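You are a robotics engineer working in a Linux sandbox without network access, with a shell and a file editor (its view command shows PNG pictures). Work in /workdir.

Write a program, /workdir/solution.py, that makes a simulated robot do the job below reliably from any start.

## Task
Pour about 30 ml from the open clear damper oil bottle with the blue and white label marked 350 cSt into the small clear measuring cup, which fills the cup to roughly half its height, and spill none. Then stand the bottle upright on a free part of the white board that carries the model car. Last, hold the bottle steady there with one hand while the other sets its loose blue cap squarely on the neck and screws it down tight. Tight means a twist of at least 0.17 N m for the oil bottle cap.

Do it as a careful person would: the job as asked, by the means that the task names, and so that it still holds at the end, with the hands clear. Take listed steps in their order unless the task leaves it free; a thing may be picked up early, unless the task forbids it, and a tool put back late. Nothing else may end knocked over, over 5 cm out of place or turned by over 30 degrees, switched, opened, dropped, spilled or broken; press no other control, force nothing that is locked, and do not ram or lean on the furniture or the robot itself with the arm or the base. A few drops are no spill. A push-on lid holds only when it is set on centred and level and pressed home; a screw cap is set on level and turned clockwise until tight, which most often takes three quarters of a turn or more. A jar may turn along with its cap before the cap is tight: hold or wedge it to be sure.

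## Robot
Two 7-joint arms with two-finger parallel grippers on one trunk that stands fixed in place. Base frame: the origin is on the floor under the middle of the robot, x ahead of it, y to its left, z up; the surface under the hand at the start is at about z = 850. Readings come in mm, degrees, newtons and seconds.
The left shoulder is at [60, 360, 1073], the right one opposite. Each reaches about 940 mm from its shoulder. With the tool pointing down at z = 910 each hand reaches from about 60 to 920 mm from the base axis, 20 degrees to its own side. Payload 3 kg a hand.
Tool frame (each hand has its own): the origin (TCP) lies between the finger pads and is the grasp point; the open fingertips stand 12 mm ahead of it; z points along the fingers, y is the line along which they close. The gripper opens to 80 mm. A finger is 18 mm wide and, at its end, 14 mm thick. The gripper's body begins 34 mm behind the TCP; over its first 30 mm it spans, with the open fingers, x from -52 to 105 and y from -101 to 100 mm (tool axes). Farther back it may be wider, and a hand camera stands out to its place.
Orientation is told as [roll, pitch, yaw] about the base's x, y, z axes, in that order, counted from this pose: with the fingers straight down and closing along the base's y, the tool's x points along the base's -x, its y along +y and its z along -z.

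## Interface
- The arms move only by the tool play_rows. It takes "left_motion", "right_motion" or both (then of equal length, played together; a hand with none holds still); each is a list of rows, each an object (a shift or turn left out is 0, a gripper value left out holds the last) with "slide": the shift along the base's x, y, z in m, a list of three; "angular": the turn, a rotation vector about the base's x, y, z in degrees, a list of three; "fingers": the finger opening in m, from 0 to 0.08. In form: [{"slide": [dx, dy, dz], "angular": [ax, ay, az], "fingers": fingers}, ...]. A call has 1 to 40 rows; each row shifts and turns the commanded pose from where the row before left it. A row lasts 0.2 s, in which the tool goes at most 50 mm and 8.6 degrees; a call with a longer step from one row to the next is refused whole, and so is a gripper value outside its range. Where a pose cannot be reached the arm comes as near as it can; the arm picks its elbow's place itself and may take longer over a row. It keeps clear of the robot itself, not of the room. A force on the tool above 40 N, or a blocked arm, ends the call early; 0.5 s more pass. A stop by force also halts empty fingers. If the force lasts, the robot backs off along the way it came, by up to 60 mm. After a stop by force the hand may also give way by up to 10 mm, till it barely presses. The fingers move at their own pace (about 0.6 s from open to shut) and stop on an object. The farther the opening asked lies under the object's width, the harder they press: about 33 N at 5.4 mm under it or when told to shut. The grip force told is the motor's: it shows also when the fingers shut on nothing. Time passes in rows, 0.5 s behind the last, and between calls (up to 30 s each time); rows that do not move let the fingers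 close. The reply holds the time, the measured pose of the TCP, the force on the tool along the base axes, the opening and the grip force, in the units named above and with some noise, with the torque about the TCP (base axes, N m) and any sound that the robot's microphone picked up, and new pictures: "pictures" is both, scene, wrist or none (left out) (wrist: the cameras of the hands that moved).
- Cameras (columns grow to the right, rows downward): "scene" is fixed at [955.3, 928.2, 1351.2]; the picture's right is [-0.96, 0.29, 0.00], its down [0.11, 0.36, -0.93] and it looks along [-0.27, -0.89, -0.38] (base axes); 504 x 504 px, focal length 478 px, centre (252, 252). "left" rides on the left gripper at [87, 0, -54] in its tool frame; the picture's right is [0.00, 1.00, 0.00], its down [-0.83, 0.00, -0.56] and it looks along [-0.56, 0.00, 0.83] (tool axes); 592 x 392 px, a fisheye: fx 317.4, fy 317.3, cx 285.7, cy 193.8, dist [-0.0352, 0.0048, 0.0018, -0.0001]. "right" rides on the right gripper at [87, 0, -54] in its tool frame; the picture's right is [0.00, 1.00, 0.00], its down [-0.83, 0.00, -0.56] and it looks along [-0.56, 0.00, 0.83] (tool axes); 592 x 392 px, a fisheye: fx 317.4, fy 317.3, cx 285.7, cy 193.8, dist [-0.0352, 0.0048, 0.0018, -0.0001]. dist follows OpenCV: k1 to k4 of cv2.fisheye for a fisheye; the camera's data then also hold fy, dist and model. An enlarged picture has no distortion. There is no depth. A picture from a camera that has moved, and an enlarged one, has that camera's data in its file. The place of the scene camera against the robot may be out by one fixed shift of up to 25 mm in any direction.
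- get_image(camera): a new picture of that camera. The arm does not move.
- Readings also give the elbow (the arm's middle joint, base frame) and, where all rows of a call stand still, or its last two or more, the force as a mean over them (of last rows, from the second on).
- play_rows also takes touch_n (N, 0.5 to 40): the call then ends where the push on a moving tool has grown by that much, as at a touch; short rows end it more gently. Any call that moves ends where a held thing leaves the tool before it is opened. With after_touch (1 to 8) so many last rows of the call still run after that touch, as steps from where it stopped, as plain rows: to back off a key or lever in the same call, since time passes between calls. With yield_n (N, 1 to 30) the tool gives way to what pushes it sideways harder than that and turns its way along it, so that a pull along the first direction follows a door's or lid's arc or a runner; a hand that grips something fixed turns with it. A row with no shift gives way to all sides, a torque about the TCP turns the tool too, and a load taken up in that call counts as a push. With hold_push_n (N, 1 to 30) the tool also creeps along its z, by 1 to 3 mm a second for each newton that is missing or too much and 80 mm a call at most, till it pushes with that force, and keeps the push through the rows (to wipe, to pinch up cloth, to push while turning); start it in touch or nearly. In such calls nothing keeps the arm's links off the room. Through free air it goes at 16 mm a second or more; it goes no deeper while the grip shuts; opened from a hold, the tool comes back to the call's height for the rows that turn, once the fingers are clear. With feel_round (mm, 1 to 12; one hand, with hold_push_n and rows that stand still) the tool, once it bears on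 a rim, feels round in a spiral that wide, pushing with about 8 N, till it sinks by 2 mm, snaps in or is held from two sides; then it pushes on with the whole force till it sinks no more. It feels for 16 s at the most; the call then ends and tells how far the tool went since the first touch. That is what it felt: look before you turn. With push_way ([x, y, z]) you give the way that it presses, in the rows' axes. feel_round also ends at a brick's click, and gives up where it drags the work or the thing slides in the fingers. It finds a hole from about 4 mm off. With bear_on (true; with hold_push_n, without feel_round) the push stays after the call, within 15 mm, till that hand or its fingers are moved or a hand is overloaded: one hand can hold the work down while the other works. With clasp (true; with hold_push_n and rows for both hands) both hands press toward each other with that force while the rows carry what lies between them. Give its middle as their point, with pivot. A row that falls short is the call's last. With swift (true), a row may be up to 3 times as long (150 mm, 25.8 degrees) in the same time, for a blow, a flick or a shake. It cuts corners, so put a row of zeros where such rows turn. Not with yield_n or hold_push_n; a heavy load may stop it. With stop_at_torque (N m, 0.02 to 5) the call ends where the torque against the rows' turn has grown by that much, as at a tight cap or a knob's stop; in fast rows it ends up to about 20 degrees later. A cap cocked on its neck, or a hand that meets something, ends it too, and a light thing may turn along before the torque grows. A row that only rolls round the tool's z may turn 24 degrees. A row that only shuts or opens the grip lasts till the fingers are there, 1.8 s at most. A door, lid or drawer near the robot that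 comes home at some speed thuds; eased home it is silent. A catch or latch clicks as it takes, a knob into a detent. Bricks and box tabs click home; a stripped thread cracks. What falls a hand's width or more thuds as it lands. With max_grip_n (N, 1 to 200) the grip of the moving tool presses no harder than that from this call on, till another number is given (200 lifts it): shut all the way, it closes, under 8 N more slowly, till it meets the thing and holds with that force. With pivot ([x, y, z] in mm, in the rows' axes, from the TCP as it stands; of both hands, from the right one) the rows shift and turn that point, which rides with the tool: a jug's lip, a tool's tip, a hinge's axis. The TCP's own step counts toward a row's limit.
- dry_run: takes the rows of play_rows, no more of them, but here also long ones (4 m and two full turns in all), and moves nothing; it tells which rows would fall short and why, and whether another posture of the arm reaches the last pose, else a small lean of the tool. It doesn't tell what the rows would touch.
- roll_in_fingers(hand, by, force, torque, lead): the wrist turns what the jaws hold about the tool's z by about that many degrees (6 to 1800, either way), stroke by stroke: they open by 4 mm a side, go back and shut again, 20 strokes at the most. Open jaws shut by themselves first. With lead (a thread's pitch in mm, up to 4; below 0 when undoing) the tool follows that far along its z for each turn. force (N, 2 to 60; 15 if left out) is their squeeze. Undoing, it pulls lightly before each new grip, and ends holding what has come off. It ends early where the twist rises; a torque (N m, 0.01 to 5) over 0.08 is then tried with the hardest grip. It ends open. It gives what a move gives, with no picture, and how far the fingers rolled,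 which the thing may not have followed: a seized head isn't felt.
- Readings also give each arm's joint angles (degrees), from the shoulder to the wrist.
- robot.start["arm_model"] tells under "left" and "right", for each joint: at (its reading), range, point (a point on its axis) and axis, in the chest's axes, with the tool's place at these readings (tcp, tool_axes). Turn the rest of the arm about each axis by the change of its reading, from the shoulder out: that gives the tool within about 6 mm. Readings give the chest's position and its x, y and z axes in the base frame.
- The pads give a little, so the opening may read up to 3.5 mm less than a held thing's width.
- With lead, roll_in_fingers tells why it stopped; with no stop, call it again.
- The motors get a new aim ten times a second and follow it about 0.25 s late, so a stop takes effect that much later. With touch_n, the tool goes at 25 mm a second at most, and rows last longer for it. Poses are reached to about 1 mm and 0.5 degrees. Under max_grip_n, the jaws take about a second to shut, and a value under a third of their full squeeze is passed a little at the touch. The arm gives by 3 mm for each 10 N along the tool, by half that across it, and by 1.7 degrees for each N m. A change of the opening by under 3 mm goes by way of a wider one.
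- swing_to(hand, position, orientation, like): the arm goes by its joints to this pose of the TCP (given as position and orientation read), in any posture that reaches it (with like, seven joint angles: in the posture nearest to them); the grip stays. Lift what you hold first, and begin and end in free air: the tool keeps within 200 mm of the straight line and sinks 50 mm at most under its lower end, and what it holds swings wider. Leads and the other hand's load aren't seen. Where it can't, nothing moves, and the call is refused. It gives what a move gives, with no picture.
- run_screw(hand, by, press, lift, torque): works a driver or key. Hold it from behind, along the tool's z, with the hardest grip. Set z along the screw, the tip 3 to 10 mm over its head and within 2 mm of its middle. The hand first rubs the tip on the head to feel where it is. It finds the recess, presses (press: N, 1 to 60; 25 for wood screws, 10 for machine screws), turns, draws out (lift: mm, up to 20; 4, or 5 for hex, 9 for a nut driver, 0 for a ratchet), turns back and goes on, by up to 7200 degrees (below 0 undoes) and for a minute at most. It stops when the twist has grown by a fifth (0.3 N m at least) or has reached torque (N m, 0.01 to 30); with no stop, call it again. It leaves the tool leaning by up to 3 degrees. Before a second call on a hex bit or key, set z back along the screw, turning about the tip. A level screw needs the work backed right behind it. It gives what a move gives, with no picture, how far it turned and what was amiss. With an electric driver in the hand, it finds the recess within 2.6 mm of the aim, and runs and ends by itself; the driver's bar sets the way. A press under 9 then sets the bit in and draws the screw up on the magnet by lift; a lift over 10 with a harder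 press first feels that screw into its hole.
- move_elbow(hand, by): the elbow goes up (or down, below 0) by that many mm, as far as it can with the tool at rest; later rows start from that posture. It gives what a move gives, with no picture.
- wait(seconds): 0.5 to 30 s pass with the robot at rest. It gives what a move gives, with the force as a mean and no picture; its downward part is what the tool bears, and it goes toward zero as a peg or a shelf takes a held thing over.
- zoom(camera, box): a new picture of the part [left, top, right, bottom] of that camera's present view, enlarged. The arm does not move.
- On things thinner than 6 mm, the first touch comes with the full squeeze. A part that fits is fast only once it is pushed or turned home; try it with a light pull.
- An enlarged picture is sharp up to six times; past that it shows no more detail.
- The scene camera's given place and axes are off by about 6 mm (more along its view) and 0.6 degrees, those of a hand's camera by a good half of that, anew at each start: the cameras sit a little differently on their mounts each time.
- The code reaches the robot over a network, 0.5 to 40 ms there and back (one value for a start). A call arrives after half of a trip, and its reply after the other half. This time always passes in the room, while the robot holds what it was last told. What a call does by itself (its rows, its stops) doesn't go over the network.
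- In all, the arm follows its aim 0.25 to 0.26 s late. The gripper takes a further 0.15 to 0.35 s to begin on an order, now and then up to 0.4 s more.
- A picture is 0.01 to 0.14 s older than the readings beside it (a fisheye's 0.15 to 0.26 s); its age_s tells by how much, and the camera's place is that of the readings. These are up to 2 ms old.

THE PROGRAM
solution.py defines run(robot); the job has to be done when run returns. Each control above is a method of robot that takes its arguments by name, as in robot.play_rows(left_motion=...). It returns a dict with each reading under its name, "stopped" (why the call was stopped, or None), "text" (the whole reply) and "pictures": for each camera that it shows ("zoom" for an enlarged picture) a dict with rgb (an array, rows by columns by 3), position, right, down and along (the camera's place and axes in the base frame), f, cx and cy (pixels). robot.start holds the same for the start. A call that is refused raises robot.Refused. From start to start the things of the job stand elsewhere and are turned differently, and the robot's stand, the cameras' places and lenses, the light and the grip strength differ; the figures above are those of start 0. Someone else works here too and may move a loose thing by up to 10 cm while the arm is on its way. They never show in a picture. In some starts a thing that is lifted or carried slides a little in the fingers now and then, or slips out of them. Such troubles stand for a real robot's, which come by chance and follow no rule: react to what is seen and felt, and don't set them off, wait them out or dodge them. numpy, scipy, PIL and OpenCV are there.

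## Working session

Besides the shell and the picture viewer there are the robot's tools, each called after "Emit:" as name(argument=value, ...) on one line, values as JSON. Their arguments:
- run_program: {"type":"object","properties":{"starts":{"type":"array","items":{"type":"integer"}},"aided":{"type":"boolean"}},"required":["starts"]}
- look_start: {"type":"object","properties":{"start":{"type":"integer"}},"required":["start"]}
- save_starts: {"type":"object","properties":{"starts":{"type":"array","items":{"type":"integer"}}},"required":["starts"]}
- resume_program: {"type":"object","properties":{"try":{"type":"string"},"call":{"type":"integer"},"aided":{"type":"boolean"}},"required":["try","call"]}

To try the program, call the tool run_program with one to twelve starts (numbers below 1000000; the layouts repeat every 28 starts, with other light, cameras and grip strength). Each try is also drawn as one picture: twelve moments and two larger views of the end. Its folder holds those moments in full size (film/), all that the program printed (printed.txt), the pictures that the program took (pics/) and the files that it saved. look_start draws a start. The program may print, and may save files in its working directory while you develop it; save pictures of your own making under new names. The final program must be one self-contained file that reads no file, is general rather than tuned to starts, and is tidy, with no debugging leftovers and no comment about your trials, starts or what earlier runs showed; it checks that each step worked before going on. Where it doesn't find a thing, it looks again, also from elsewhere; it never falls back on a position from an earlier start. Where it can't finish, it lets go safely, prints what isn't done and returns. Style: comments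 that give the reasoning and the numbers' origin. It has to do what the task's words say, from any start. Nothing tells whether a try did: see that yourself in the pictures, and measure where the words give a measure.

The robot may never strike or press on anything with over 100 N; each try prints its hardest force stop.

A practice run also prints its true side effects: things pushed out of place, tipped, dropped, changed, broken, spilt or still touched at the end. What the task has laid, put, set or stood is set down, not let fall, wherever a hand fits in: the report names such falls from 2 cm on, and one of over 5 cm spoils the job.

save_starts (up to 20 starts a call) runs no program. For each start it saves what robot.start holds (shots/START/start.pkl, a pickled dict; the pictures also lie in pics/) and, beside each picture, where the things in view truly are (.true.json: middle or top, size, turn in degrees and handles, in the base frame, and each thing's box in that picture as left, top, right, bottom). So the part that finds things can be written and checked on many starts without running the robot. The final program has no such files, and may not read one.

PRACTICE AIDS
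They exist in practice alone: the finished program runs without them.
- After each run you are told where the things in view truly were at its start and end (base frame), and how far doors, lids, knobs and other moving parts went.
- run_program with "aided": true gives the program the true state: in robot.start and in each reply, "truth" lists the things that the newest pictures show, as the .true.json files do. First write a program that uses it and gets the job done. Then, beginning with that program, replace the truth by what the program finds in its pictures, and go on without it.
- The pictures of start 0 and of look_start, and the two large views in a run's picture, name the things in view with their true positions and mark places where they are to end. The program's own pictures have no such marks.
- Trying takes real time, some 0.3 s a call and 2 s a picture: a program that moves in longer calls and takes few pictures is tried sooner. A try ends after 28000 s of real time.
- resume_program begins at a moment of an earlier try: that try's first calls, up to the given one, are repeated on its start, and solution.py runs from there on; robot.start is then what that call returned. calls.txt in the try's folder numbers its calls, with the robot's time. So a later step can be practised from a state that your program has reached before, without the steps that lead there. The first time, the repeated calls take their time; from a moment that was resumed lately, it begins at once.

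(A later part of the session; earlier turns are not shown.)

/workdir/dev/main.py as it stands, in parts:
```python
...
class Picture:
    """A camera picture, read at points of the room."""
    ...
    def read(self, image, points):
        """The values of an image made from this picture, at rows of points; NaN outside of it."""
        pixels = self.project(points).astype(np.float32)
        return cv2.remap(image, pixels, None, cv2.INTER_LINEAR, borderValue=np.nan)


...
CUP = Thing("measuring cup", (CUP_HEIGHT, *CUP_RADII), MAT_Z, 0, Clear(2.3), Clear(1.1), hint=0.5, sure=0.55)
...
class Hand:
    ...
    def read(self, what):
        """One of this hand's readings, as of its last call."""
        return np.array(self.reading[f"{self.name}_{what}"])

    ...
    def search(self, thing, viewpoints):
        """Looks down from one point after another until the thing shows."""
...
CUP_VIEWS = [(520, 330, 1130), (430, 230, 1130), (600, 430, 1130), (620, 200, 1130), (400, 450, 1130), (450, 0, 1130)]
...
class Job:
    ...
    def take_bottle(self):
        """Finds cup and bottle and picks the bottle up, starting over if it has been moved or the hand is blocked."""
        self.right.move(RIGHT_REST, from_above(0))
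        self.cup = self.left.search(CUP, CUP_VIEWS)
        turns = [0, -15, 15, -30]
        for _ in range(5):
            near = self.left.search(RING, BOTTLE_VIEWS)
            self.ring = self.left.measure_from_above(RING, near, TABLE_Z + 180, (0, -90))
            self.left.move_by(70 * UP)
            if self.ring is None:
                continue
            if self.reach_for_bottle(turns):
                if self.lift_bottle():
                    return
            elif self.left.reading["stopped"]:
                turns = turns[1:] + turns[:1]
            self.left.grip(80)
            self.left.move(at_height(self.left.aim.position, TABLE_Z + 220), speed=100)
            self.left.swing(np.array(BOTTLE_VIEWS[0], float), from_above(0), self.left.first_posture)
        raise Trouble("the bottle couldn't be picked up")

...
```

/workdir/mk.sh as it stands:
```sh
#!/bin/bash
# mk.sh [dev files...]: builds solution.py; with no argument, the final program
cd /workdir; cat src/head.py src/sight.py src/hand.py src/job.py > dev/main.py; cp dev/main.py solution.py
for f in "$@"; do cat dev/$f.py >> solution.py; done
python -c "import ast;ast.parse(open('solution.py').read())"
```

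Emit:
run_program(starts=[1129,1135,1143,1147,1145,1127], aided=true)

```text
start 1129: the program ran to its end; ended at 27 s after 29 calls; force stops 0; side effects: none; picture: runs/032_start1129/film.png
truly, at the start (base frame, mm): damper oil bottle middle [382.0, 76.0, 905.0], turned -22.0 degrees; measuring cup middle [656.0, 329.0, 882.0], turned -53.0 degrees; set-up board middle [858.0, 100.0, 860.0], turned -90.0 degrees; oil bottle cap middle [630.0, -120.0, 861.0], turned -90.0 degrees; wheel hub middle [699.0, 54.0, 904.0], turned to 0.0 degrees (shut 0.0, open 360.0); rear axle middle [699.0, 92.0, 904.0], turned to 0.0 degrees (shut 0.0, open 360.0); spur gear middle [710.0, -204.0, 859.0], turned -90.0 degrees; parts tray middle [710.0, -230.0, 863.0], turned -90.0 degrees; spur gear middle [710.0, -254.0, 859.0], turned -90.0 degrees
truly, at the end (base frame, mm): damper oil bottle middle [382.0, 76.0, 905.0], turned -22.0 degrees; measuring cup middle [656.0, 329.0, 882.0], turned -53.0 degrees; set-up board middle [858.0, 100.0, 860.0], turned -90.0 degrees; wheel hub middle [699.0, 54.0, 904.0], turned to 0.0 degrees (shut 0.0, open 360.0); oil bottle cap middle [630.0, -120.0, 861.0], turned -90.0 degrees; rear axle middle [699.0, 92.0, 904.0], turned to 0.0 degrees (shut 0.0, open 360.0); pinion gear middle [721.0, 67.0, 907.0], turned to -0.0 degrees (shut 0.0, open 360.0); dusting brush middle [688.0, -394.0, 858.0], turned -20.0 degrees; spur gear middle [710.0, -204.0, 859.0], turned -90.0 degrees; plus battery lead middle [803.0, 128.0, 914.0]; model car chassis middle [823.0, 100.0, 918.0], turned -90.0 degrees; minus battery lead middle [801.0, 119.0, 903.0]; car stand middle [790.0, 106.0, 877.0], turned -90.0 degrees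; parts tray middle [710.0, -230.0, 863.0], turned -90.0 degrees; spur gear middle [710.0, -254.0, 859.0], turned -90.0 degrees
truly, parts that move: wheel hub turns from 0 (shut) to 360 (open) degrees: 0 at the start, 0 to 0 on the way, 0 at the end; rear axle turns from 0 (shut) to 360 (open) degrees: 0 at the start, 0 to 0 on the way, 0 at the end; transmitter power switch slides from 0 (shut) to 10 (open) mm: 0 at the start, 0 to 0 on the way, 0 at the end; transmitter steering wheel turns from 0 (shut) to 35 (open) degrees: 0 at the start, 0 to 0 on the way, 0 at the end; lap timer reset key slides from 0 (shut) to 1 (open) mm: -0 at the start, -0 to -0 on the way, -0 at the end; lap timer start key slides from 0 (shut) to 1 (open) mm: -0 at the start, -0 to -0 on the way, -0 at the end; tie rod turns from -15 (shut) to 15 (open) degrees: 0 at the start, 0 to 0 on the way, 0 at the end; tie rod turns from -15 (shut) to 15 (open) degrees: -0 at the start, -0 to -0 on the way, -0 at the end
(520, 330) (660,329) 0.69 (931,129) 0.27 (968,130) 0.20
(430, 230) (881,210) 0.34 (663,329) 0.80 (918,197) 0.45
(600, 430) (657,326) 0.84 (618,806) 0.44 (729,390) 0.32
(620, 200) (658,331) 0.83 (887,209) 0.39 (914,43) 0.39
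(400, 450) (664,324) 0.83
(450, 0) (662,334) 0.88 (384,67) 0.45 (716,49) 0.47

start 1135: the program ran to its end; ended at 28 s after 31 calls; force stops 0; side effects: none; picture: runs/032_start1135/film.png
truly, at the start (base frame, mm): damper oil bottle middle [409.0, 122.0, 905.0], turned -123.0 degrees; measuring cup middle [698.0, 354.0, 882.0], turned -47.0 degrees; set-up board middle [908.0, 100.0, 860.0], turned -90.0 degrees; oil bottle cap middle [680.0, -120.0, 861.0], turned -90.0 degrees; wheel hub middle [749.0, 54.0, 904.0], turned to 0.0 degrees (shut 0.0, open 360.0)
truly, at the end (base frame, mm): damper oil bottle middle [409.0, 122.0, 905.0], turned -123.0 degrees; measuring cup middle [698.0, 354.0, 882.0], turned -47.0 degrees; set-up board middle [908.0, 100.0, 860.0], turned -90.0 degrees; oil bottle cap middle [680.0, -120.0, 861.0], turned -90.0 degrees; wheel hub middle [749.0, 54.0, 904.0], turned to 0.0 degrees (shut 0.0, open 360.0); rear axle middle [749.0, 92.0, 904.0], turned to 0.0 degrees (shut 0.0, open 360.0); pinion gear middle [771.0, 67.0, 907.0], turned to -0.0 degrees (shut 0.0, open 360.0); dusting brush middle [738.0, -394.0, 858.0], turned -20.0 degrees
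truly, parts that move: wheel hub turns from 0 (shut) to 360 (open) degrees: 0 at the start, 0 to 0 on the way, 0 at the end; rear axle turns from 0 (shut) to 360 (open) degrees: 0 at the start, 0 to 0 on the way, 0 at the end; lap timer reset key slides from 0 (shut) to 1 (open) mm: -0 at the start, -0 to -0 on the way, -0 at the end; transmitter steering wheel turns from 0 (shut) to 35 (open) degrees: 0 at the start, 0 to 0 on the way, 0 at the end; transmitter power switch slides from 0 (shut) to 10 (open) mm: 0 at the start, 0 to 0 on the way, 0 at the end; lap timer start key slides from 0 (shut) to 1 (open) mm: -0 at the start, -0 to -0 on the way, -0 at the end; tie rod turns from -15 (shut) to 15 (open) degrees: 0 at the start, 0 to 0 on the way, 0 at the end; steering knuckle turns from -25 (shut) to 25 (open) degrees: 0 at the start, 0 to 0 on the way, 0 at the end
(520, 330) (698,353) 0.79 (998,206) 0.51 (1008,232) 0.27
(430, 230) (699,353) 0.87 (406,124) 0.50 (901,208) 0.46
(600, 430) (698,353) 0.91 (841,447) 0.34 (657,799) 0.44
(620, 200) (697,354) 0.93 (919,204) 0.38 (905,168) 0.40
(400, 450) (702,352) 0.84 (408,109) 0.36 (901,187) 0.38
(450, 0) (699,354) 0.93 (404,125) 0.51 (760,49) 0.51

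start 1143: the program ran to its end; ended at 27 s after 30 calls; force stops 0; side effects: none; picture: runs/032_start1143/film.png
truly, at the start (base frame, mm): damper oil bottle middle [475.0, 165.0, 905.0], turned -132.0 degrees; measuring cup middle [702.0, 271.0, 882.0], turned -87.0 degrees; set-up board middle [908.0, 50.0, 860.0], turned -90.0 degrees; oil bottle cap middle [680.0, -170.0, 861.0], turned -90.0 degrees; wheel hub middle [749.0, 4.0, 904.0], turned to 0.0 degrees (shut 0.0, open 360.0); rear axle middle [749.0, 42.0, 904.0], turned to 0.0 degrees (shut 0.0, open 360.0); spur gear middle [760.0, -254.0, 859.0], turned -90.0 degrees; parts tray middle [760.0, -280.0, 863.0], turned -90.0 degrees
truly, at the end (base frame, mm): damper oil bottle middle [475.0, 165.0, 905.0], turned -132.0 degrees; measuring cup middle [702.0, 271.0, 882.0], turned -87.0 degrees; set-up board middle [908.0, 50.0, 860.0], turned -90.0 degrees; wheel hub middle [749.0, 4.0, 904.0], turned to 0.0 degrees (shut 0.0, open 360.0); rear axle middle [749.0, 42.0, 904.0], turned to 0.0 degrees (shut 0.0, open 360.0); oil bottle cap middle [680.0, -170.0, 861.0], turned -90.0 degrees; dusting brush middle [738.0, -444.0, 858.0], turned -20.0 degrees
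truly, parts that move: wheel hub turns from 0 (shut) to 360 (open) degrees: 0 at the start, 0 to 0 on the way, 0 at the end; rear axle turns from 0 (shut) to 360 (open) degrees: 0 at the start, 0 to 0 on the way, 0 at the end; lap timer reset key slides from 0 (shut) to 1 (open) mm: -0 at the start, -0 to -0 on the way, -0 at the end; transmitter steering wheel turns from 0 (shut) to 35 (open) degrees: 0 at the start, 0 to 0 on the way, 0 at the end; lap timer start key slides from 0 (shut) to 1 (open) mm: -0 at the start, -0 to -0 on the way, -0 at the end; transmitter power switch slides from 0 (shut) to 10 (open) mm: 0 at the start, 0 to 0 on the way, 0 at the end; throttle trigger turns from 0 (shut) to 25 (open) degrees: -0 at the start, -0 to -0 on the way, -0 at the end; tie rod turns from -15 (shut) to 15 (open) degrees: 0 at the start, 0 to 0 on the way, 0 at the end
(520, 330) (905,144) 0.47 (702,270) 0.82 (475,165) 0.38
(430, 230) (700,270) 0.92 (472,164) 0.51 (455,166) 0.37
(600, 430) (704,268) 0.71 (906,148) 0.40 (744,622) 0.40
(620, 200) (700,268) 0.81 (904,164) 0.46 (752,19) 0.36
(400, 450) (482,151) 0.39 (493,123) 0.37
(450, 0) (697,270) 0.93 (910,132) 0.32 (447,128) 0.49

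start 1147: the program ran to its end; ended at 25 s after 31 calls; force stops 0; side effects: none; picture: runs/032_start1147/film.png
truly, at the start (base frame, mm): damper oil bottle middle [530.0, 160.0, 905.0], turned -11.0 degrees; measuring cup middle [733.0, 187.0, 882.0], turned -94.0 degrees; set-up board middle [858.0, 0.0, 860.0], turned -90.0 degrees; oil bottle cap middle [630.0, -220.0, 861.0], turned -90.0 degrees; wheel hub middle [699.0, -46.0, 904.0], turned to 0.0 degrees (shut 0.0, open 360.0); pinion gear middle [721.0, -33.0, 907.0], turned to -0.0 degrees (shut 0.0, open 360.0); spur gear middle [710.0, -304.0, 859.0], turned -90.0 degrees; battery pack middle [700.0, 420.0, 862.0], turned -83.0 degrees; rear axle middle [699.0, -8.0, 904.0], turned to 0.0 degrees (shut 0.0, open 360.0); parts tray middle [710.0, -330.0, 863.0], turned -90.0 degrees; spur gear middle [710.0, -354.0, 859.0], turned -90.0 degrees; battery pack middle [768.0, 375.0, 862.0], turned -86.0 degrees; cleaning swab middle [765.0, 252.0, 855.0], turned -22.0 degrees; model car chassis middle [823.0, 0.0, 918.0], turned -90.0 degrees; plus battery lead middle [803.0, 28.0, 914.0]; car stand middle [790.0, 6.0, 877.0], turned -90.0 degrees
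truly, at the end (base frame, mm): damper oil bottle middle [530.0, 160.0, 905.0], turned -11.0 degrees; measuring cup middle [733.0, 187.0, 882.0], turned -94.0 degrees; set-up board middle [858.0, 0.0, 860.0], turned -90.0 degrees; rear axle middle [699.0, -8.0, 904.0], turned to 0.0 degrees (shut 0.0, open 360.0); wheel hub middle [699.0, -46.0, 904.0], turned to 0.0 degrees (shut 0.0, open 360.0); oil bottle cap middle [630.0, -220.0, 861.0], turned -90.0 degrees; dusting brush middle [688.0, -494.0, 858.0], turned -20.0 degrees; spur gear middle [710.0, -354.0, 859.0], turned -90.0 degrees; model car chassis middle [823.0, 0.0, 918.0], turned -90.0 degrees; car stand middle [790.0, 6.0, 877.0], turned -90.0 degrees; parts tray middle [710.0, -330.0, 863.0], turned -90.0 degrees; spur gear middle [710.0, -304.0, 859.0], turned -90.0 degrees
truly, parts that move: wheel hub turns from 0 (shut) to 360 (open) degrees: 0 at the start, 0 to 0 on the way, 0 at the end; pinion gear turns from 0 (shut) to 360 (open) degrees: -0 at the start, -0 to -0 on the way, -0 at the end; rear axle turns from 0 (shut) to 360 (open) degrees: 0 at the start, 0 to 0 on the way, 0 at the end; lap timer reset key slides from 0 (shut) to 1 (open) mm: -0 at the start, -0 to -0 on the way, -0 at the end; transmitter steering wheel turns from 0 (shut) to 35 (open) degrees: 0 at the start, 0 to 0 on the way, 0 at the end; lap timer start key slides from 0 (shut) to 1 (open) mm: -0 at the start, -0 to -0 on the way, -0 at the end; transmitter power switch slides from 0 (shut) to 10 (open) mm: 0 at the start, 0 to 0 on the way, 0 at the end; throttle trigger turns from 0 (shut) to 25 (open) degrees: -0 at the start, -0 to -0 on the way, -0 at the end
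(520, 330) (733,189) 0.82 (525,173) 0.39 (827,624) 0.29
(430, 230) (734,190) 0.89 (526,166) 0.46 (700,-25) 0.29
(600, 430) (731,190) 0.70 (616,718) 0.46 (528,177) 0.41
(620, 200) (732,190) 0.85 (867,126) 0.41 (557,183) 0.35
(400, 450) (569,111) 0.32 (534,153) 0.45 (841,696) 0.36
(450, 0) (499,135) 0.44 (526,159) 0.43 (542,171) 0.47

start 1145: the program ran to its end; ended at 27 s after 31 calls; force stops 0; side effects: none; picture: runs/032_start1145/film.png
truly, at the start (base frame, mm): damper oil bottle middle [532.0, 174.0, 905.0], turned -130.0 degrees; measuring cup middle [648.0, 236.0, 882.0], turned -178.0 degrees; set-up board middle [858.0, 50.0, 860.0], turned -90.0 degrees; oil bottle cap middle [630.0, -170.0, 861.0], turned -90.0 degrees; wheel hub middle [699.0, 4.0, 904.0], turned to 0.0 degrees (shut 0.0, open 360.0); pinion gear middle [721.0, 17.0, 907.0], turned to -0.0 degrees (shut 0.0, open 360.0); spur gear middle [710.0, -254.0, 859.0], turned -90.0 degrees; rear axle middle [699.0, 42.0, 904.0], turned to 0.0 degrees (shut 0.0, open 360.0); parts tray middle [710.0, -280.0, 863.0], turned -90.0 degrees; spur gear middle [710.0, -304.0, 859.0], turned -90.0 degrees; battery pack middle [700.0, 470.0, 862.0], turned -83.0 degrees; battery pack middle [768.0, 425.0, 862.0], turned -86.0 degrees; transmitter power switch middle [905.0, 538.0, 1043.0], slid to 0.0 (shut 0.0, open 10.0); cleaning swab middle [765.0, 302.0, 855.0], turned -22.0 degrees; model car chassis middle [823.0, 50.0, 918.0], turned -90.0 degrees; minus battery lead middle [801.0, 69.0, 903.0]
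truly, at the end (base frame, mm): damper oil bottle middle [532.0, 174.0, 905.0], turned -130.0 degrees; measuring cup middle [648.0, 236.0, 882.0], turned -178.0 degrees; set-up board middle [858.0, 50.0, 860.0], turned -90.0 degrees; wheel hub middle [699.0, 4.0, 904.0], turned to 0.0 degrees (shut 0.0, open 360.0); rear axle middle [699.0, 42.0, 904.0], turned to 0.0 degrees (shut 0.0, open 360.0); oil bottle cap middle [630.0, -170.0, 861.0], turned -90.0 degrees; dusting brush middle [688.0, -444.0, 858.0], turned -20.0 degrees; plus battery lead middle [803.0, 78.0, 914.0]; minus battery lead middle [801.0, 69.0, 903.0]; model car chassis middle [823.0, 50.0, 918.0], turned -90.0 degrees; car stand middle [790.0, 56.0, 877.0], turned -90.0 degrees; spur gear middle [710.0, -304.0, 859.0], turned -90.0 degrees; parts tray middle [710.0, -280.0, 863.0], turned -90.0 degrees; spur gear middle [710.0, -254.0, 859.0], turned -90.0 degrees
truly, parts that move: wheel hub turns from 0 (shut) to 360 (open) degrees: 0 at the start, 0 to 0 on the way, 0 at the end; pinion gear turns from 0 (shut) to 360 (open) degrees: -0 at the start, -0 to -0 on the way, -0 at the end; rear axle turns from 0 (shut) to 360 (open) degrees: 0 at the start, 0 to 0 on the way, 0 at the end; transmitter power switch slides from 0 (shut) to 10 (open) mm: 0 at the start, 0 to 0 on the way, 0 at the end; transmitter steering wheel turns from 0 (shut) to 35 (open) degrees: 0 at the start, 0 to 0 on the way, 0 at the end; lap timer reset key slides from 0 (shut) to 1 (open) mm: -0 at the start, -0 to -0 on the way, -0 at the end; lap timer start key slides from 0 (shut) to 1 (open) mm: -0 at the start, -0 to -0 on the way, -0 at the end; throttle trigger turns from 0 (shut) to 25 (open) degrees: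 -0 at the start, -0 to -0 on the way, -0 at the end
(520, 330) (647,234) 0.81 (530,176) 0.41 (822,607) 0.26
(430, 230) (648,234) 0.96 (540,175) 0.40 (519,176) 0.45
(600, 430) (647,234) 0.84 (525,149) 0.33 (530,179) 0.47
(620, 200) (646,236) 0.82 (864,162) 0.48 (546,174) 0.38
(400, 450) (536,163) 0.41 (498,204) 0.28 (580,761) 0.44
(450, 0) (648,237) 0.92 (704,8) 0.54 (520,158) 0.44

start 1127: the program ran to its end; ended at 26 s after 30 calls; force stops 0; side effects: none; picture: runs/032_start1127/film.png
truly, at the start (base frame, mm): damper oil bottle middle [530.0, -246.0, 905.0], turned 161.0 degrees; measuring cup middle [623.0, 231.0, 882.0], turned 177.0 degrees; set-up board middle [858.0, 0.0, 860.0], turned -90.0 degrees; oil bottle cap middle [630.0, -220.0, 861.0], turned -90.0 degrees; spur gear middle [710.0, -354.0, 859.0], turned -90.0 degrees; parts tray middle [710.0, -330.0, 863.0], turned -90.0 degrees; spur gear middle [710.0, -304.0, 859.0], turned -90.0 degrees; rear axle middle [699.0, -8.0, 904.0], turned to 0.0 degrees (shut 0.0, open 360.0); dusting brush middle [688.0, -494.0, 858.0], turned -20.0 degrees; wheel hub middle [699.0, -46.0, 904.0], turned to 0.0 degrees (shut 0.0, open 360.0); plus battery lead middle [803.0, 28.0, 914.0]; model car chassis middle [823.0, 0.0, 918.0], turned -90.0 degrees; cleaning swab middle [765.0, 252.0, 855.0], turned -22.0 degrees; car stand middle [790.0, 6.0, 877.0], turned -90.0 degrees; gear grease lid middle [842.0, 106.0, 884.0], turned -87.0 degrees
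truly, at the end (base frame, mm): damper oil bottle middle [530.0, -246.0, 905.0], turned 161.0 degrees; measuring cup middle [623.0, 231.0, 882.0], turned 177.0 degrees; set-up board middle [858.0, 0.0, 860.0], turned -90.0 degrees; rear axle middle [699.0, -8.0, 904.0], turned to 0.0 degrees (shut 0.0, open 360.0); wheel hub middle [699.0, -46.0, 904.0], turned to 0.0 degrees (shut 0.0, open 360.0); oil bottle cap middle [630.0, -220.0, 861.0], turned -90.0 degrees; plus battery plug middle [772.0, 35.0, 913.0], turned -69.0 degrees; minus battery plug middle [779.0, 30.0, 891.0], turned -127.0 degrees; dusting brush middle [688.0, -494.0, 858.0], turned -20.0 degrees; plus battery lead middle [803.0, 28.0, 914.0]; minus battery lead middle [801.0, 19.0, 903.0]; spur gear middle [710.0, -354.0, 859.0], turned -90.0 degrees; model car chassis middle [823.0, 0.0, 918.0], turned -90.0 degrees; car stand middle [790.0, 6.0, 877.0], turned -90.0 degrees; parts tray middle [710.0, -330.0, 863.0], turned -90.0 degrees; spur gear middle [710.0, -304.0, 859.0], turned -90.0 degrees
truly, parts that move: rear axle turns from 0 (shut) to 360 (open) degrees: 0 at the start, 0 to 0 on the way, 0 at the end; wheel hub turns from 0 (shut) to 360 (open) degrees: 0 at the start, 0 to 0 on the way, 0 at the end; lap timer reset key slides from 0 (shut) to 1 (open) mm: -0 at the start, -0 to -0 on the way, -0 at the end; transmitter steering wheel turns from 0 (shut) to 35 (open) degrees: 0 at the start, 0 to 0 on the way, 0 at the end; lap timer start key slides from 0 (shut) to 1 (open) mm: -0 at the start, -0 to -0 on the way, -0 at the end; transmitter power switch slides from 0 (shut) to 10 (open) mm: 0 at the start, 0 to 0 on the way, 0 at the end; throttle trigger turns from 0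 (shut) to 25 (open) degrees: -0 at the start, -0 to -0 on the way, -0 at the end; tie rod turns from -15 (shut) to 15 (open) degrees: 0 at the start, 0 to 0 on the way, 0 at the end
(520, 330) (621,231) 0.78 (599,704) 0.45
(430, 230) (621,231) 0.93 (698,-34) 0.31 (905,114) 0.47
(600, 430) (621,230) 0.85 (613,719) 0.47 (717,796) 0.42
(620, 200) (620,231) 0.94 (936,111) 0.45 (878,118) 0.45
(400, 450) (621,230) 0.62 (843,698) 0.38 (577,726) 0.45
(450, 0) (620,234) 0.97 (526,-242) 0.42 (950,121) 0.26
```

```bash
cd /workdir && python - <<'E'
p='src/job.py'; t=open(p).read()
old="""        self.cup = self.left.search(CUP, CUP_VIEWS)
"""
new="""        # The bottle is of clear plastic too and offers over half of a cup's outline, so this search asks for more.
        self.cup = self.left.search(CUP._replace(sure=0.7), CUP_VIEWS)
"""
assert old in t; open(p,'w').write(t.replace(old,new))
E
cat > dev/dim.py <<'E'


_init, _run = Picture.__init__, run
GAIN = np.ones(3)


def _dimmed(self, data, shift=0.0):
    if "dimmed" not in data:
        data = {**data, "dimmed": 1, "rgb": np.clip(data["rgb"] * GAIN, 0, 255).astype(np.uint8)}
    _init(self, data, shift)


Picture.__init__ = _dimmed


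def run(robot):
    global GAIN
    rgb = robot.start["pictures"]["left"]["rgb"]
    k = int(rgb.astype(np.int64).sum()) % 4
    GAIN = np.array([[0.78, 0.78, 0.78], [0.75, 0.8, 0.85], [0.85, 0.8, 0.75], [1.18, 1.18, 1.18]][k])
    print("gain", GAIN, "white", np.percentile(rgb.mean(-1), 98) / 255)
    _run(robot)
E
./mk.sh dim; diff dev/final_b1c9.py dev/main.py; awk 'length>120' dev/main.py
```

```text
216c216,218
<             return np.where(picture.read(plain, points + self.gap * normals) < 0.65, lightens, dims) * (inside > 0.3)
---
>             on_white = picture.read(plain, points + self.gap * normals) > 0.65
>             # Even on the mat, the haze is at least a third as bright as the table.
>             return np.where(on_white, dims, lightens) * (inside > picture.white / 3)
637c639,640
<         self.cup = self.left.search(CUP, CUP_VIEWS)
---
>         # The bottle is of clear plastic too and offers over half of a cup's outline, so this search asks for more.
>         self.cup = self.left.search(CUP._replace(sure=0.7), CUP_VIEWS)
```

Emit:
run_program(starts=[1129,1143,1147,1145,1140,1132,1122,1139], aided=true)

```text
start 1129: the program ran to its end; ended at 214 s after 173 calls; force stops 0; side effects: none; picture: runs/033_start1129/film.png
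truly, at the start (base frame, mm): damper oil bottle middle [382.0, 76.0, 905.0], turned -22.0 degrees; measuring cup middle [656.0, 329.0, 882.0], turned -53.0 degrees; set-up board middle [858.0, 100.0, 860.0], turned -90.0 degrees; oil bottle cap middle [630.0, -120.0, 861.0], turned -90.0 degrees; wheel hub middle [699.0, 54.0, 904.0], turned to 0.0 degrees (shut 0.0, open 360.0); rear axle middle [699.0, 92.0, 904.0], turned to 0.0 degrees (shut 0.0, open 360.0); spur gear middle [710.0, -204.0, 859.0], turned -90.0 degrees; parts tray middle [710.0, -230.0, 863.0], turned -90.0 degrees; spur gear middle [710.0, -254.0, 859.0], turned -90.0 degrees
truly, at the end (base frame, mm): damper oil bottle middle [681.0, -17.0, 922.0], turned -45.0 degrees; measuring cup middle [656.0, 329.0, 882.0], turned -53.0 degrees; set-up board middle [858.0, 100.0, 860.0], turned -90.0 degrees; oil bottle cap middle [681.0, -17.0, 973.0], turned 49.0 degrees; wheel hub middle [699.0, 54.0, 904.0], turned to 0.0 degrees (shut 0.0, open 360.0); pinion gear middle [721.0, 67.0, 907.0], turned to -0.0 degrees (shut 0.0, open 360.0); rear axle middle [699.0, 92.0, 904.0], turned to 0.0 degrees (shut 0.0, open 360.0); spur gear middle [710.0, -204.0, 859.0], turned -90.0 degrees; parts tray middle [710.0, -230.0, 863.0], turned -90.0 degrees; plus battery plug middle [772.0, 135.0, 913.0], turned -69.0 degrees; model car chassis middle [823.0, 100.0, 918.0], turned -90.0 degrees; plus battery lead middle [803.0, 128.0, 914.0]; car stand middle [790.0, 106.0, 877.0], turned -90.0 degrees; minus battery lead middle [801.0, 119.0, 903.0]; spur gear middle [710.0, -254.0, 859.0], turned -90.0 degrees; tie rod middle [885.0, 83.0, 914.0], turned to -0.0 degrees (shut -15.0, open 15.0)
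truly, parts that move: wheel hub turns from 0 (shut) to 360 (open) degrees: 0 at the start, 0 to 0 on the way, 0 at the end; rear axle turns from 0 (shut) to 360 (open) degrees: 0 at the start, 0 to 0 on the way, 0 at the end; pinion gear turns from 0 (shut) to 360 (open) degrees: -0 at the start, -0 to -0 on the way, -0 at the end; tie rod turns from -15 (shut) to 15 (open) degrees: 0 at the start, 0 to 0 on the way, -0 at the end; steering knuckle turns from -25 (shut) to 25 (open) degrees: 0 at the start, 0 to 0 on the way, 0 at the end; stub axle turns from 0 (shut) to 360 (open) degrees: -0 at the start, -0 to -0 on the way, -0 at the end; tie rod turns from -15 (shut) to 15 (open) degrees: -0 at the start, -0 to -0 on the way, -0 at the end; tie rod turns from -15 (shut) to 15 (open) degrees: 0 at the start, 0 to 0 on the way, 0 at the end
gain [0.75 0.8  0.85] white 0.8653594771241829
Poured about 30 ml.
The bottle stands on the board.
The cap is tight at 0.26 N m.

start 1143: the program ran to its end; ended at 207 s after 166 calls; force stops 0; side effects: none; picture: runs/033_start1143/film.png
truly, at the start (base frame, mm): damper oil bottle middle [475.0, 165.0, 905.0], turned -132.0 degrees; measuring cup middle [702.0, 271.0, 882.0], turned -87.0 degrees; set-up board middle [908.0, 50.0, 860.0], turned -90.0 degrees; oil bottle cap middle [680.0, -170.0, 861.0], turned -90.0 degrees; wheel hub middle [749.0, 4.0, 904.0], turned to 0.0 degrees (shut 0.0, open 360.0); rear axle middle [749.0, 42.0, 904.0], turned to 0.0 degrees (shut 0.0, open 360.0); spur gear middle [760.0, -254.0, 859.0], turned -90.0 degrees; parts tray middle [760.0, -280.0, 863.0], turned -90.0 degrees
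truly, at the end (base frame, mm): damper oil bottle middle [729.0, -76.0, 922.0], turned -173.0 degrees; measuring cup middle [702.0, 271.0, 882.0], turned -87.0 degrees; set-up board middle [908.0, 50.0, 860.0], turned -90.0 degrees; oil bottle cap middle [729.0, -76.0, 973.0], turned 39.0 degrees; wheel hub middle [749.0, 4.0, 904.0], turned to 0.0 degrees (shut 0.0, open 360.0); pinion gear middle [771.0, 17.0, 907.0], turned to -0.0 degrees (shut 0.0, open 360.0); rear axle middle [749.0, 42.0, 904.0], turned to 0.0 degrees (shut 0.0, open 360.0); spur gear middle [760.0, -254.0, 859.0], turned -90.0 degrees; parts tray middle [760.0, -280.0, 863.0], turned -90.0 degrees; plus battery plug middle [822.0, 85.0, 913.0], turned -69.0 degrees; spur gear middle [760.0, -304.0, 859.0], turned -90.0 degrees; model car chassis middle [873.0, 50.0, 918.0], turned -90.0 degrees; plus battery lead middle [853.0, 78.0, 914.0]; minus battery lead middle [851.0, 69.0, 903.0]; car stand middle [840.0, 56.0, 877.0], turned -90.0 degrees; minus battery plug middle [829.0, 80.0, 891.0], turned -127.0 degrees
truly, parts that move: wheel hub turns from 0 (shut) to 360 (open) degrees: 0 at the start, 0 to 0 on the way, 0 at the end; rear axle turns from 0 (shut) to 360 (open) degrees: 0 at the start, 0 to 0 on the way, 0 at the end; pinion gear turns from 0 (shut) to 360 (open) degrees: -0 at the start, -0 to -0 on the way, -0 at the end; tie rod turns from -15 (shut) to 15 (open) degrees: 0 at the start, 0 to 0 on the way, -0 at the end; steering knuckle turns from -8 (shut) to 95 (open) degrees: 0 at the start, 0 to 0 on the way, 0 at the end; stub axle turns from 0 (shut) to 360 (open) degrees: -0 at the start, -0 to -0 on the way, -0 at the end; tie rod turns from -15 (shut) to 15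 (open) degrees: -0 at the start, -0 to -0 on the way, -0 at the end; tie rod turns from -15 (shut) to 15 (open) degrees: 0 at the start, 0 to 0 on the way, 0 at the end
gain [0.85 0.8  0.75] white 0.8836601307189543
Poured about 30 ml.
The bottle stands on the board.
The cap is tight at 0.26 N m.

start 1147: the program ran to its end; ended at 203 s after 160 calls; force stops 0; side effects: none; picture: runs/033_start1147/film.png
truly, at the start (base frame, mm): damper oil bottle middle [530.0, 160.0, 905.0], turned -11.0 degrees; measuring cup middle [733.0, 187.0, 882.0], turned -94.0 degrees; set-up board middle [858.0, 0.0, 860.0], turned -90.0 degrees; oil bottle cap middle [630.0, -220.0, 861.0], turned -90.0 degrees; wheel hub middle [699.0, -46.0, 904.0], turned to 0.0 degrees (shut 0.0, open 360.0); pinion gear middle [721.0, -33.0, 907.0], turned to -0.0 degrees (shut 0.0, open 360.0); spur gear middle [710.0, -304.0, 859.0], turned -90.0 degrees; battery pack middle [700.0, 420.0, 862.0], turned -83.0 degrees; rear axle middle [699.0, -8.0, 904.0], turned to 0.0 degrees (shut 0.0, open 360.0); parts tray middle [710.0, -330.0, 863.0], turned -90.0 degrees; spur gear middle [710.0, -354.0, 859.0], turned -90.0 degrees; battery pack middle [768.0, 375.0, 862.0], turned -86.0 degrees; cleaning swab middle [765.0, 252.0, 855.0], turned -22.0 degrees; model car chassis middle [823.0, 0.0, 918.0], turned -90.0 degrees; plus battery lead middle [803.0, 28.0, 914.0]; car stand middle [790.0, 6.0, 877.0], turned -90.0 degrees
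truly, at the end (base frame, mm): damper oil bottle middle [681.0, -120.0, 922.0], turned -44.0 degrees; measuring cup middle [733.0, 187.0, 882.0], turned -94.0 degrees; set-up board middle [858.0, 0.0, 860.0], turned -90.0 degrees; oil bottle cap middle [681.0, -120.0, 973.0], turned 63.0 degrees; wheel hub middle [699.0, -46.0, 904.0], turned to 0.0 degrees (shut 0.0, open 360.0); pinion gear middle [721.0, -33.0, 907.0], turned to -0.0 degrees (shut 0.0, open 360.0); rear axle middle [699.0, -8.0, 904.0], turned to 0.0 degrees (shut 0.0, open 360.0); spur gear middle [710.0, -304.0, 859.0], turned -90.0 degrees; parts tray middle [710.0, -330.0, 863.0], turned -90.0 degrees; plus battery plug middle [772.0, 35.0, 913.0], turned -69.0 degrees; model car chassis middle [823.0, 0.0, 918.0], turned -90.0 degrees; car stand middle [790.0, 6.0, 877.0], turned -90.0 degrees; spur gear middle [710.0, -354.0, 859.0], turned -90.0 degrees; plus battery lead middle [803.0, 28.0, 914.0]; minus battery lead middle [801.0, 19.0, 903.0]; tie rod middle [884.0, -17.0, 914.0], turned to -0.0 degrees (shut -15.0, open 15.0)
truly, parts that move: wheel hub turns from 0 (shut) to 360 (open) degrees: 0 at the start, 0 to 0 on the way, 0 at the end; pinion gear turns from 0 (shut) to 360 (open) degrees: -0 at the start, -0 to -0 on the way, -0 at the end; rear axle turns from 0 (shut) to 360 (open) degrees: 0 at the start, 0 to 0 on the way, 0 at the end; lap timer reset key slides from 0 (shut) to 1 (open) mm: -0 at the start, -0 to -0 on the way, -0 at the end; transmitter steering wheel turns from 0 (shut) to 35 (open) degrees: 0 at the start, 0 to 0 on the way, 0 at the end; lap timer start key slides from 0 (shut) to 1 (open) mm: -0 at the start, -0 to -0 on the way, -0 at the end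; transmitter power switch slides from 0 (shut) to 10 (open) mm: 0 at the start, 0 to 0 on the way, 0 at the end; tie rod turns from -15 (shut) to 15 (open) degrees: 0 at the start, 0 to 0 on the way, -0 at the end
gain [0.85 0.8  0.75] white 0.9594771241830065
Poured about 31 ml.
The bottle stands on the board.
The cap is tight at 0.26 N m.

start 1145: the program ran to its end; ended at 216 s after 171 calls; force stops 0; side effects: none; picture: runs/033_start1145/film.png
truly, at the start (base frame, mm): damper oil bottle middle [532.0, 174.0, 905.0], turned -130.0 degrees; measuring cup middle [648.0, 236.0, 882.0], turned -178.0 degrees; set-up board middle [858.0, 50.0, 860.0], turned -90.0 degrees; oil bottle cap middle [630.0, -170.0, 861.0], turned -90.0 degrees; wheel hub middle [699.0, 4.0, 904.0], turned to 0.0 degrees (shut 0.0, open 360.0); pinion gear middle [721.0, 17.0, 907.0], turned to -0.0 degrees (shut 0.0, open 360.0); spur gear middle [710.0, -254.0, 859.0], turned -90.0 degrees; rear axle middle [699.0, 42.0, 904.0], turned to 0.0 degrees (shut 0.0, open 360.0); parts tray middle [710.0, -280.0, 863.0], turned -90.0 degrees; spur gear middle [710.0, -304.0, 859.0], turned -90.0 degrees; battery pack middle [700.0, 470.0, 862.0], turned -83.0 degrees; battery pack middle [768.0, 425.0, 862.0], turned -86.0 degrees; transmitter power switch middle [905.0, 538.0, 1043.0], slid to 0.0 (shut 0.0, open 10.0); cleaning swab middle [765.0, 302.0, 855.0], turned -22.0 degrees; model car chassis middle [823.0, 50.0, 918.0], turned -90.0 degrees; minus battery lead middle [801.0, 69.0, 903.0]
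truly, at the end (base frame, mm): damper oil bottle middle [686.0, -67.0, 922.0], turned -171.0 degrees; measuring cup middle [648.0, 236.0, 882.0], turned -178.0 degrees; set-up board middle [858.0, 50.0, 860.0], turned -90.0 degrees; oil bottle cap middle [686.0, -67.0, 973.0], turned 63.0 degrees; wheel hub middle [699.0, 4.0, 904.0], turned to 0.0 degrees (shut 0.0, open 360.0); pinion gear middle [721.0, 17.0, 907.0], turned to -0.0 degrees (shut 0.0, open 360.0); rear axle middle [699.0, 42.0, 904.0], turned to 0.0 degrees (shut 0.0, open 360.0); spur gear middle [710.0, -254.0, 859.0], turned -90.0 degrees; parts tray middle [710.0, -280.0, 863.0], turned -90.0 degrees; plus battery plug middle [772.0, 85.0, 913.0], turned -69.0 degrees; model car chassis middle [823.0, 50.0, 918.0], turned -90.0 degrees; plus battery lead middle [803.0, 78.0, 914.0]; car stand middle [790.0, 56.0, 877.0], turned -90.0 degrees; minus battery lead middle [801.0, 69.0, 903.0]; spur gear middle [710.0, -304.0, 859.0], turned -90.0 degrees; tie rod middle [884.0, 33.0, 914.0], turned to -0.0 degrees (shut -15.0, open 15.0)
truly, parts that move: wheel hub turns from 0 (shut) to 360 (open) degrees: 0 at the start, 0 to 0 on the way, 0 at the end; pinion gear turns from 0 (shut) to 360 (open) degrees: -0 at the start, -0 to -0 on the way, -0 at the end; rear axle turns from 0 (shut) to 360 (open) degrees: 0 at the start, 0 to 0 on the way, 0 at the end; transmitter power switch slides from 0 (shut) to 10 (open) mm: 0 at the start, 0 to 0 on the way, 0 at the end; transmitter steering wheel turns from 0 (shut) to 35 (open) degrees: 0 at the start, 0 to 0 on the way, 0 at the end; lap timer reset key slides from 0 (shut) to 1 (open) mm: -0 at the start, -0 to -0 on the way, -0 at the end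; tie rod turns from -15 (shut) to 15 (open) degrees: 0 at the start, 0 to 0 on the way, -0 at the end; stub axle turns from 0 (shut) to 360 (open) degrees: -0 at the start, -0 to -0 on the way, -0 at the end
gain [1.18 1.18 1.18] white 0.9202614379084967
Poured about 30 ml.
The bottle stands on the board.
The cap is tight at 0.26 N m.

start 1140: the program ran to its end; ended at 212 s after 168 calls; force stops 0; side effects: none; picture: runs/033_start1140/film.png
truly, at the start (base frame, mm): damper oil bottle middle [499.0, -87.0, 905.0], turned -89.0 degrees; measuring cup middle [624.0, 383.0, 882.0], turned 149.0 degrees; set-up board middle [858.0, 50.0, 860.0], turned -90.0 degrees; rear axle middle [699.0, 42.0, 904.0], turned to 0.0 degrees (shut 0.0, open 360.0); cleaning swab middle [765.0, 302.0, 855.0], turned -22.0 degrees; oil bottle cap middle [630.0, -170.0, 861.0], turned -90.0 degrees; wheel hub middle [699.0, 4.0, 904.0], turned to 0.0 degrees (shut 0.0, open 360.0); minus battery lead middle [801.0, 69.0, 903.0]; gear grease lid middle [842.0, 156.0, 884.0], turned -87.0 degrees; battery pack middle [700.0, 470.0, 862.0], turned -83.0 degrees; model car chassis middle [823.0, 50.0, 918.0], turned -90.0 degrees; battery pack middle [768.0, 425.0, 862.0], turned -86.0 degrees; jar holder middle [842.0, 156.0, 879.0], turned -108.0 degrees; gear grease jar middle [842.0, 156.0, 877.0], turned -87.0 degrees; car stand middle [790.0, 56.0, 877.0], turned -90.0 degrees
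truly, at the end (base frame, mm): damper oil bottle middle [685.0, -65.0, 922.0], turned -89.0 degrees; measuring cup middle [624.0, 383.0, 882.0], turned 149.0 degrees; set-up board middle [858.0, 50.0, 860.0], turned -90.0 degrees; oil bottle cap middle [685.0, -65.0, 973.0], turned 61.0 degrees; wheel hub middle [699.0, 4.0, 904.0], turned to 0.0 degrees (shut 0.0, open 360.0); pinion gear middle [721.0, 17.0, 907.0], turned to -0.0 degrees (shut 0.0, open 360.0); rear axle middle [699.0, 42.0, 904.0], turned to 0.0 degrees (shut 0.0, open 360.0); spur gear middle [710.0, -254.0, 859.0], turned -90.0 degrees; parts tray middle [710.0, -280.0, 863.0], turned -90.0 degrees; plus battery plug middle [772.0, 85.0, 913.0], turned -69.0 degrees; model car chassis middle [823.0, 50.0, 918.0], turned -90.0 degrees; car stand middle [790.0, 56.0, 877.0], turned -90.0 degrees; plus battery lead middle [803.0, 78.0, 914.0]; minus battery lead middle [801.0, 69.0, 903.0]; spur gear middle [710.0, -304.0, 859.0], turned -90.0 degrees; tie rod middle [884.0, 33.0, 914.0], turned to -0.0 degrees (shut -15.0, open 15.0)
truly, parts that move: rear axle turns from 0 (shut) to 360 (open) degrees: 0 at the start, 0 to 0 on the way, 0 at the end; wheel hub turns from 0 (shut) to 360 (open) degrees: 0 at the start, 0 to 0 on the way, 0 at the end; lap timer reset key slides from 0 (shut) to 1 (open) mm: -0 at the start, -0 to -0 on the way, -0 at the end; transmitter steering wheel turns from 0 (shut) to 35 (open) degrees: 0 at the start, 0 to 0 on the way, 0 at the end; tie rod turns from -15 (shut) to 15 (open) degrees: 0 at the start, 0 to 0 on the way, 0 at the end; tie rod turns from -15 (shut) to 15 (open) degrees: -0 at the start, -0 to -0 on the way, -0 at the end; steering knuckle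 turns from -8 (shut) to 95 (open) degrees: 0 at the start, 0 to 0 on the way, 0 at the end; pinion gear turns from 0 (shut) to 360 (open) degrees: -0 at the start, -0 to -0 on the way, -0 at the end
gain [0.85 0.8  0.75] white 0.934640522875817
Poured about 29 ml.
The bottle stands on the board.
The cap is tight at 0.28 N m.

start 1132: the program ran to its end; ended at 210 s after 161 calls; force stops 0; side effects: none; picture: runs/033_start1132/film.png
truly, at the start (base frame, mm): damper oil bottle middle [539.0, 137.0, 905.0], turned -53.0 degrees; measuring cup middle [675.0, 265.0, 882.0], turned 117.0 degrees; set-up board middle [908.0, 50.0, 860.0], turned -90.0 degrees; oil bottle cap middle [680.0, -170.0, 861.0], turned -90.0 degrees; wheel hub middle [749.0, 4.0, 904.0], turned to 0.0 degrees (shut 0.0, open 360.0); battery pack middle [750.0, 470.0, 862.0], turned -83.0 degrees; rear axle middle [749.0, 42.0, 904.0], turned to 0.0 degrees (shut 0.0, open 360.0); battery pack middle [818.0, 425.0, 862.0], turned -86.0 degrees; cleaning swab middle [815.0, 302.0, 855.0], turned -22.0 degrees; spur gear middle [760.0, -254.0, 859.0], turned -90.0 degrees; transmitter power switch middle [955.0, 538.0, 1043.0], slid to 0.0 (shut 0.0, open 10.0); transmitter steering wheel middle [917.0, 580.0, 1005.0], turned to 0.0 degrees (shut 0.0, open 35.0); parts tray middle [760.0, -280.0, 863.0], turned -90.0 degrees; spur gear middle [760.0, -304.0, 859.0], turned -90.0 degrees; battery pack middle [885.0, 420.0, 862.0], turned -93.0 degrees
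truly, at the end (base frame, mm): damper oil bottle middle [736.0, -72.0, 922.0], turned -73.0 degrees; measuring cup middle [675.0, 265.0, 882.0], turned 117.0 degrees; set-up board middle [908.0, 50.0, 860.0], turned -90.0 degrees; oil bottle cap middle [736.0, -72.0, 973.0], turned 69.0 degrees; wheel hub middle [749.0, 4.0, 904.0], turned to 0.0 degrees (shut 0.0, open 360.0); pinion gear middle [771.0, 17.0, 907.0], turned to -0.0 degrees (shut 0.0, open 360.0); rear axle middle [749.0, 42.0, 904.0], turned to 0.0 degrees (shut 0.0, open 360.0); spur gear middle [760.0, -254.0, 859.0], turned -90.0 degrees; parts tray middle [760.0, -280.0, 863.0], turned -90.0 degrees; plus battery plug middle [822.0, 85.0, 913.0], turned -69.0 degrees; spur gear middle [760.0, -304.0, 859.0], turned -90.0 degrees; car stand middle [840.0, 56.0, 877.0], turned -90.0 degrees; model car chassis middle [873.0, 50.0, 918.0], turned -90.0 degrees; plus battery lead middle [853.0, 78.0, 914.0]; minus battery lead middle [851.0, 69.0, 903.0]; tie rod middle [934.0, 33.0, 914.0], turned to -0.0 degrees (shut -15.0, open 15.0)
truly, parts that move: wheel hub turns from 0 (shut) to 360 (open) degrees: 0 at the start, 0 to 0 on the way, 0 at the end; rear axle turns from 0 (shut) to 360 (open) degrees: 0 at the start, 0 to 0 on the way, 0 at the end; transmitter power switch slides from 0 (shut) to 10 (open) mm: 0 at the start, 0 to 0 on the way, 0 at the end; transmitter steering wheel turns from 0 (shut) to 35 (open) degrees: 0 at the start, 0 to 0 on the way, 0 at the end; tie rod turns from -15 (shut) to 15 (open) degrees: 0 at the start, 0 to 0 on the way, -0 at the end; tie rod turns from -15 (shut) to 15 (open) degrees: 0 at the start, 0 to 0 on the way, 0 at the end; tie rod turns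 from -15 (shut) to 15 (open) degrees: -0 at the start, -0 to -0 on the way, -0 at the end; pinion gear turns from 0 (shut) to 360 (open) degrees: -0 at the start, -0 to -0 on the way, -0 at the end
gain [0.85 0.8  0.75] white 0.8169934640522876
Poured about 30 ml.
The bottle stands on the board.
The cap is tight at 0.27 N m.

start 1122: the program ran to its end; ended at 212 s after 168 calls; force stops 0; side effects: none; picture: runs/033_start1122/film.png
truly, at the start (base frame, mm): damper oil bottle middle [379.0, 182.0, 905.0], turned -156.0 degrees; measuring cup middle [628.0, 481.0, 882.0], turned -94.0 degrees; set-up board middle [858.0, 100.0, 860.0], turned -90.0 degrees; wheel hub middle [699.0, 54.0, 904.0], turned to 0.0 degrees (shut 0.0, open 360.0); rear axle middle [699.0, 92.0, 904.0], turned to 0.0 degrees (shut 0.0, open 360.0); oil bottle cap middle [630.0, -120.0, 861.0], turned -90.0 degrees; battery pack middle [700.0, 520.0, 862.0], turned -83.0 degrees
truly, at the end (base frame, mm): damper oil bottle middle [688.0, -17.0, 922.0], turned 179.0 degrees; measuring cup middle [628.0, 481.0, 882.0], turned -95.0 degrees; set-up board middle [858.0, 100.0, 860.0], turned -90.0 degrees; oil bottle cap middle [688.0, -17.0, 973.0], turned 61.0 degrees; wheel hub middle [699.0, 54.0, 904.0], turned to 0.0 degrees (shut 0.0, open 360.0); pinion gear middle [721.0, 67.0, 907.0], turned to -0.0 degrees (shut 0.0, open 360.0); rear axle middle [699.0, 92.0, 904.0], turned to 0.0 degrees (shut 0.0, open 360.0); spur gear middle [710.0, -204.0, 859.0], turned -90.0 degrees; parts tray middle [710.0, -230.0, 863.0], turned -90.0 degrees; plus battery plug middle [772.0, 135.0, 913.0], turned -69.0 degrees; model car chassis middle [823.0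, 100.0, 918.0], turned -90.0 degrees; car stand middle [790.0, 106.0, 877.0], turned -90.0 degrees; plus battery lead middle [803.0, 128.0, 914.0]; minus battery lead middle [801.0, 119.0, 903.0]; spur gear middle [710.0, -254.0, 859.0], turned -90.0 degrees; tie rod middle [884.0, 83.0, 914.0], turned to -0.0 degrees (shut -15.0, open 15.0)
truly, parts that move: wheel hub turns from 0 (shut) to 360 (open) degrees: 0 at the start, 0 to 0 on the way, 0 at the end; rear axle turns from 0 (shut) to 360 (open) degrees: 0 at the start, 0 to 0 on the way, 0 at the end; pinion gear turns from 0 (shut) to 360 (open) degrees: -0 at the start, -0 to -0 on the way, -0 at the end; lap timer reset key slides from 0 (shut) to 1 (open) mm: -0 at the start, -0 to -0 on the way, -0 at the end; lap timer start key slides from 0 (shut) to 1 (open) mm: -0 at the start, -0 to -0 on the way, -0 at the end; transmitter steering wheel turns from 0 (shut) to 35 (open) degrees: 0 at the start, 0 to 0 on the way, 0 at the end; transmitter power switch slides from 0 (shut) to 10 (open) mm: 0 at the start, 0 to 0 on the way, 0 at the end; tie rod turns from -15 (shut) to 15 (open) degrees: -0 at the start, -0 to -0 on the way, -0 at the end
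gain [0.85 0.8  0.75] white 0.9777777777777779
Poured about 30 ml.
The bottle stands on the board.
The cap is tight at 0.28 N m.

start 1139: the program ran to its end; ended at 208 s after 161 calls; force stops 0; side effects: none; picture: runs/033_start1139/film.png
truly, at the start (base frame, mm): damper oil bottle middle [548.0, 38.0, 905.0], turned -52.0 degrees; measuring cup middle [675.0, 313.0, 882.0], turned -70.0 degrees; set-up board middle [908.0, 50.0, 860.0], turned -90.0 degrees; oil bottle cap middle [680.0, -170.0, 861.0], turned -90.0 degrees; wheel hub middle [749.0, 4.0, 904.0], turned to 0.0 degrees (shut 0.0, open 360.0); rear axle middle [749.0, 42.0, 904.0], turned to 0.0 degrees (shut 0.0, open 360.0); spur gear middle [760.0, -254.0, 859.0], turned -90.0 degrees
truly, at the end (base frame, mm): damper oil bottle middle [731.0, -66.0, 922.0], turned -64.0 degrees; measuring cup middle [675.0, 313.0, 882.0], turned -70.0 degrees; set-up board middle [908.0, 50.0, 860.0], turned -90.0 degrees; oil bottle cap middle [731.0, -66.0, 973.0], turned 64.0 degrees; wheel hub middle [749.0, 4.0, 904.0], turned to 0.0 degrees (shut 0.0, open 360.0); pinion gear middle [771.0, 17.0, 907.0], turned to -0.0 degrees (shut 0.0, open 360.0); rear axle middle [749.0, 42.0, 904.0], turned to 0.0 degrees (shut 0.0, open 360.0); spur gear middle [760.0, -254.0, 859.0], turned -90.0 degrees; parts tray middle [760.0, -280.0, 863.0], turned -90.0 degrees; plus battery plug middle [822.0, 85.0, 913.0], turned -69.0 degrees; model car chassis middle [873.0, 50.0, 918.0], turned -90.0 degrees; car stand middle [840.0, 56.0, 877.0], turned -90.0 degrees; plus battery lead middle [853.0, 78.0, 914.0]; minus battery lead middle [851.0, 69.0, 903.0]; spur gear middle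 [760.0, -304.0, 859.0], turned -90.0 degrees; tie rod middle [934.0, 33.0, 914.0], turned to -0.0 degrees (shut -15.0, open 15.0)
truly, parts that move: wheel hub turns from 0 (shut) to 360 (open) degrees: 0 at the start, 0 to 0 on the way, 0 at the end; rear axle turns from 0 (shut) to 360 (open) degrees: 0 at the start, 0 to 0 on the way, 0 at the end; tie rod turns from -15 (shut) to 15 (open) degrees: 0 at the start, 0 to 0 on the way, -0 at the end; steering knuckle turns from -8 (shut) to 95 (open) degrees: 0 at the start, 0 to 0 on the way, 0 at the end; pinion gear turns from 0 (shut) to 360 (open) degrees: -0 at the start, -0 to -0 on the way, -0 at the end; tie rod turns from -15 (shut) to 15 (open) degrees: 0 at the start, 0 to 0 on the way, 0 at the end; tie rod turns from -15 (shut) to 15 (open) degrees: -0 at the start, -0 to -0 on the way, -0 at the end; car power switch slides from 0 (shut) to 4 (open) mm: 0 at the start, 0 to 0 on the way, 0 at the end
gain [1.18 1.18 1.18] white 0.996078431372549
Poured about 30 ml.
The bottle stands on the board.
The cap is tight at 0.27 N m.
```

```bash
cd /workdir && ./mk.sh && md5sum solution.py && cmp solution.py dev/main.py && grep -n -i "truth\|open(\|pickle\|debug" solution.py; python -m pyflakes solution.py 2>/dev/null; awk 'length>120' solution.py; tail -5 solution.py
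```

```text
fa1ecf786d0ab756137f1df7f1a9e2c7  solution.py
        print(f"Stopped: {trouble}. Not done: {', '.join(name for name, _ in steps)}.")
    try:
        job.let_go()
    except (Trouble, robot.Refused) as trouble:
        print(f"The hands couldn't be cleared: {trouble}.")
```

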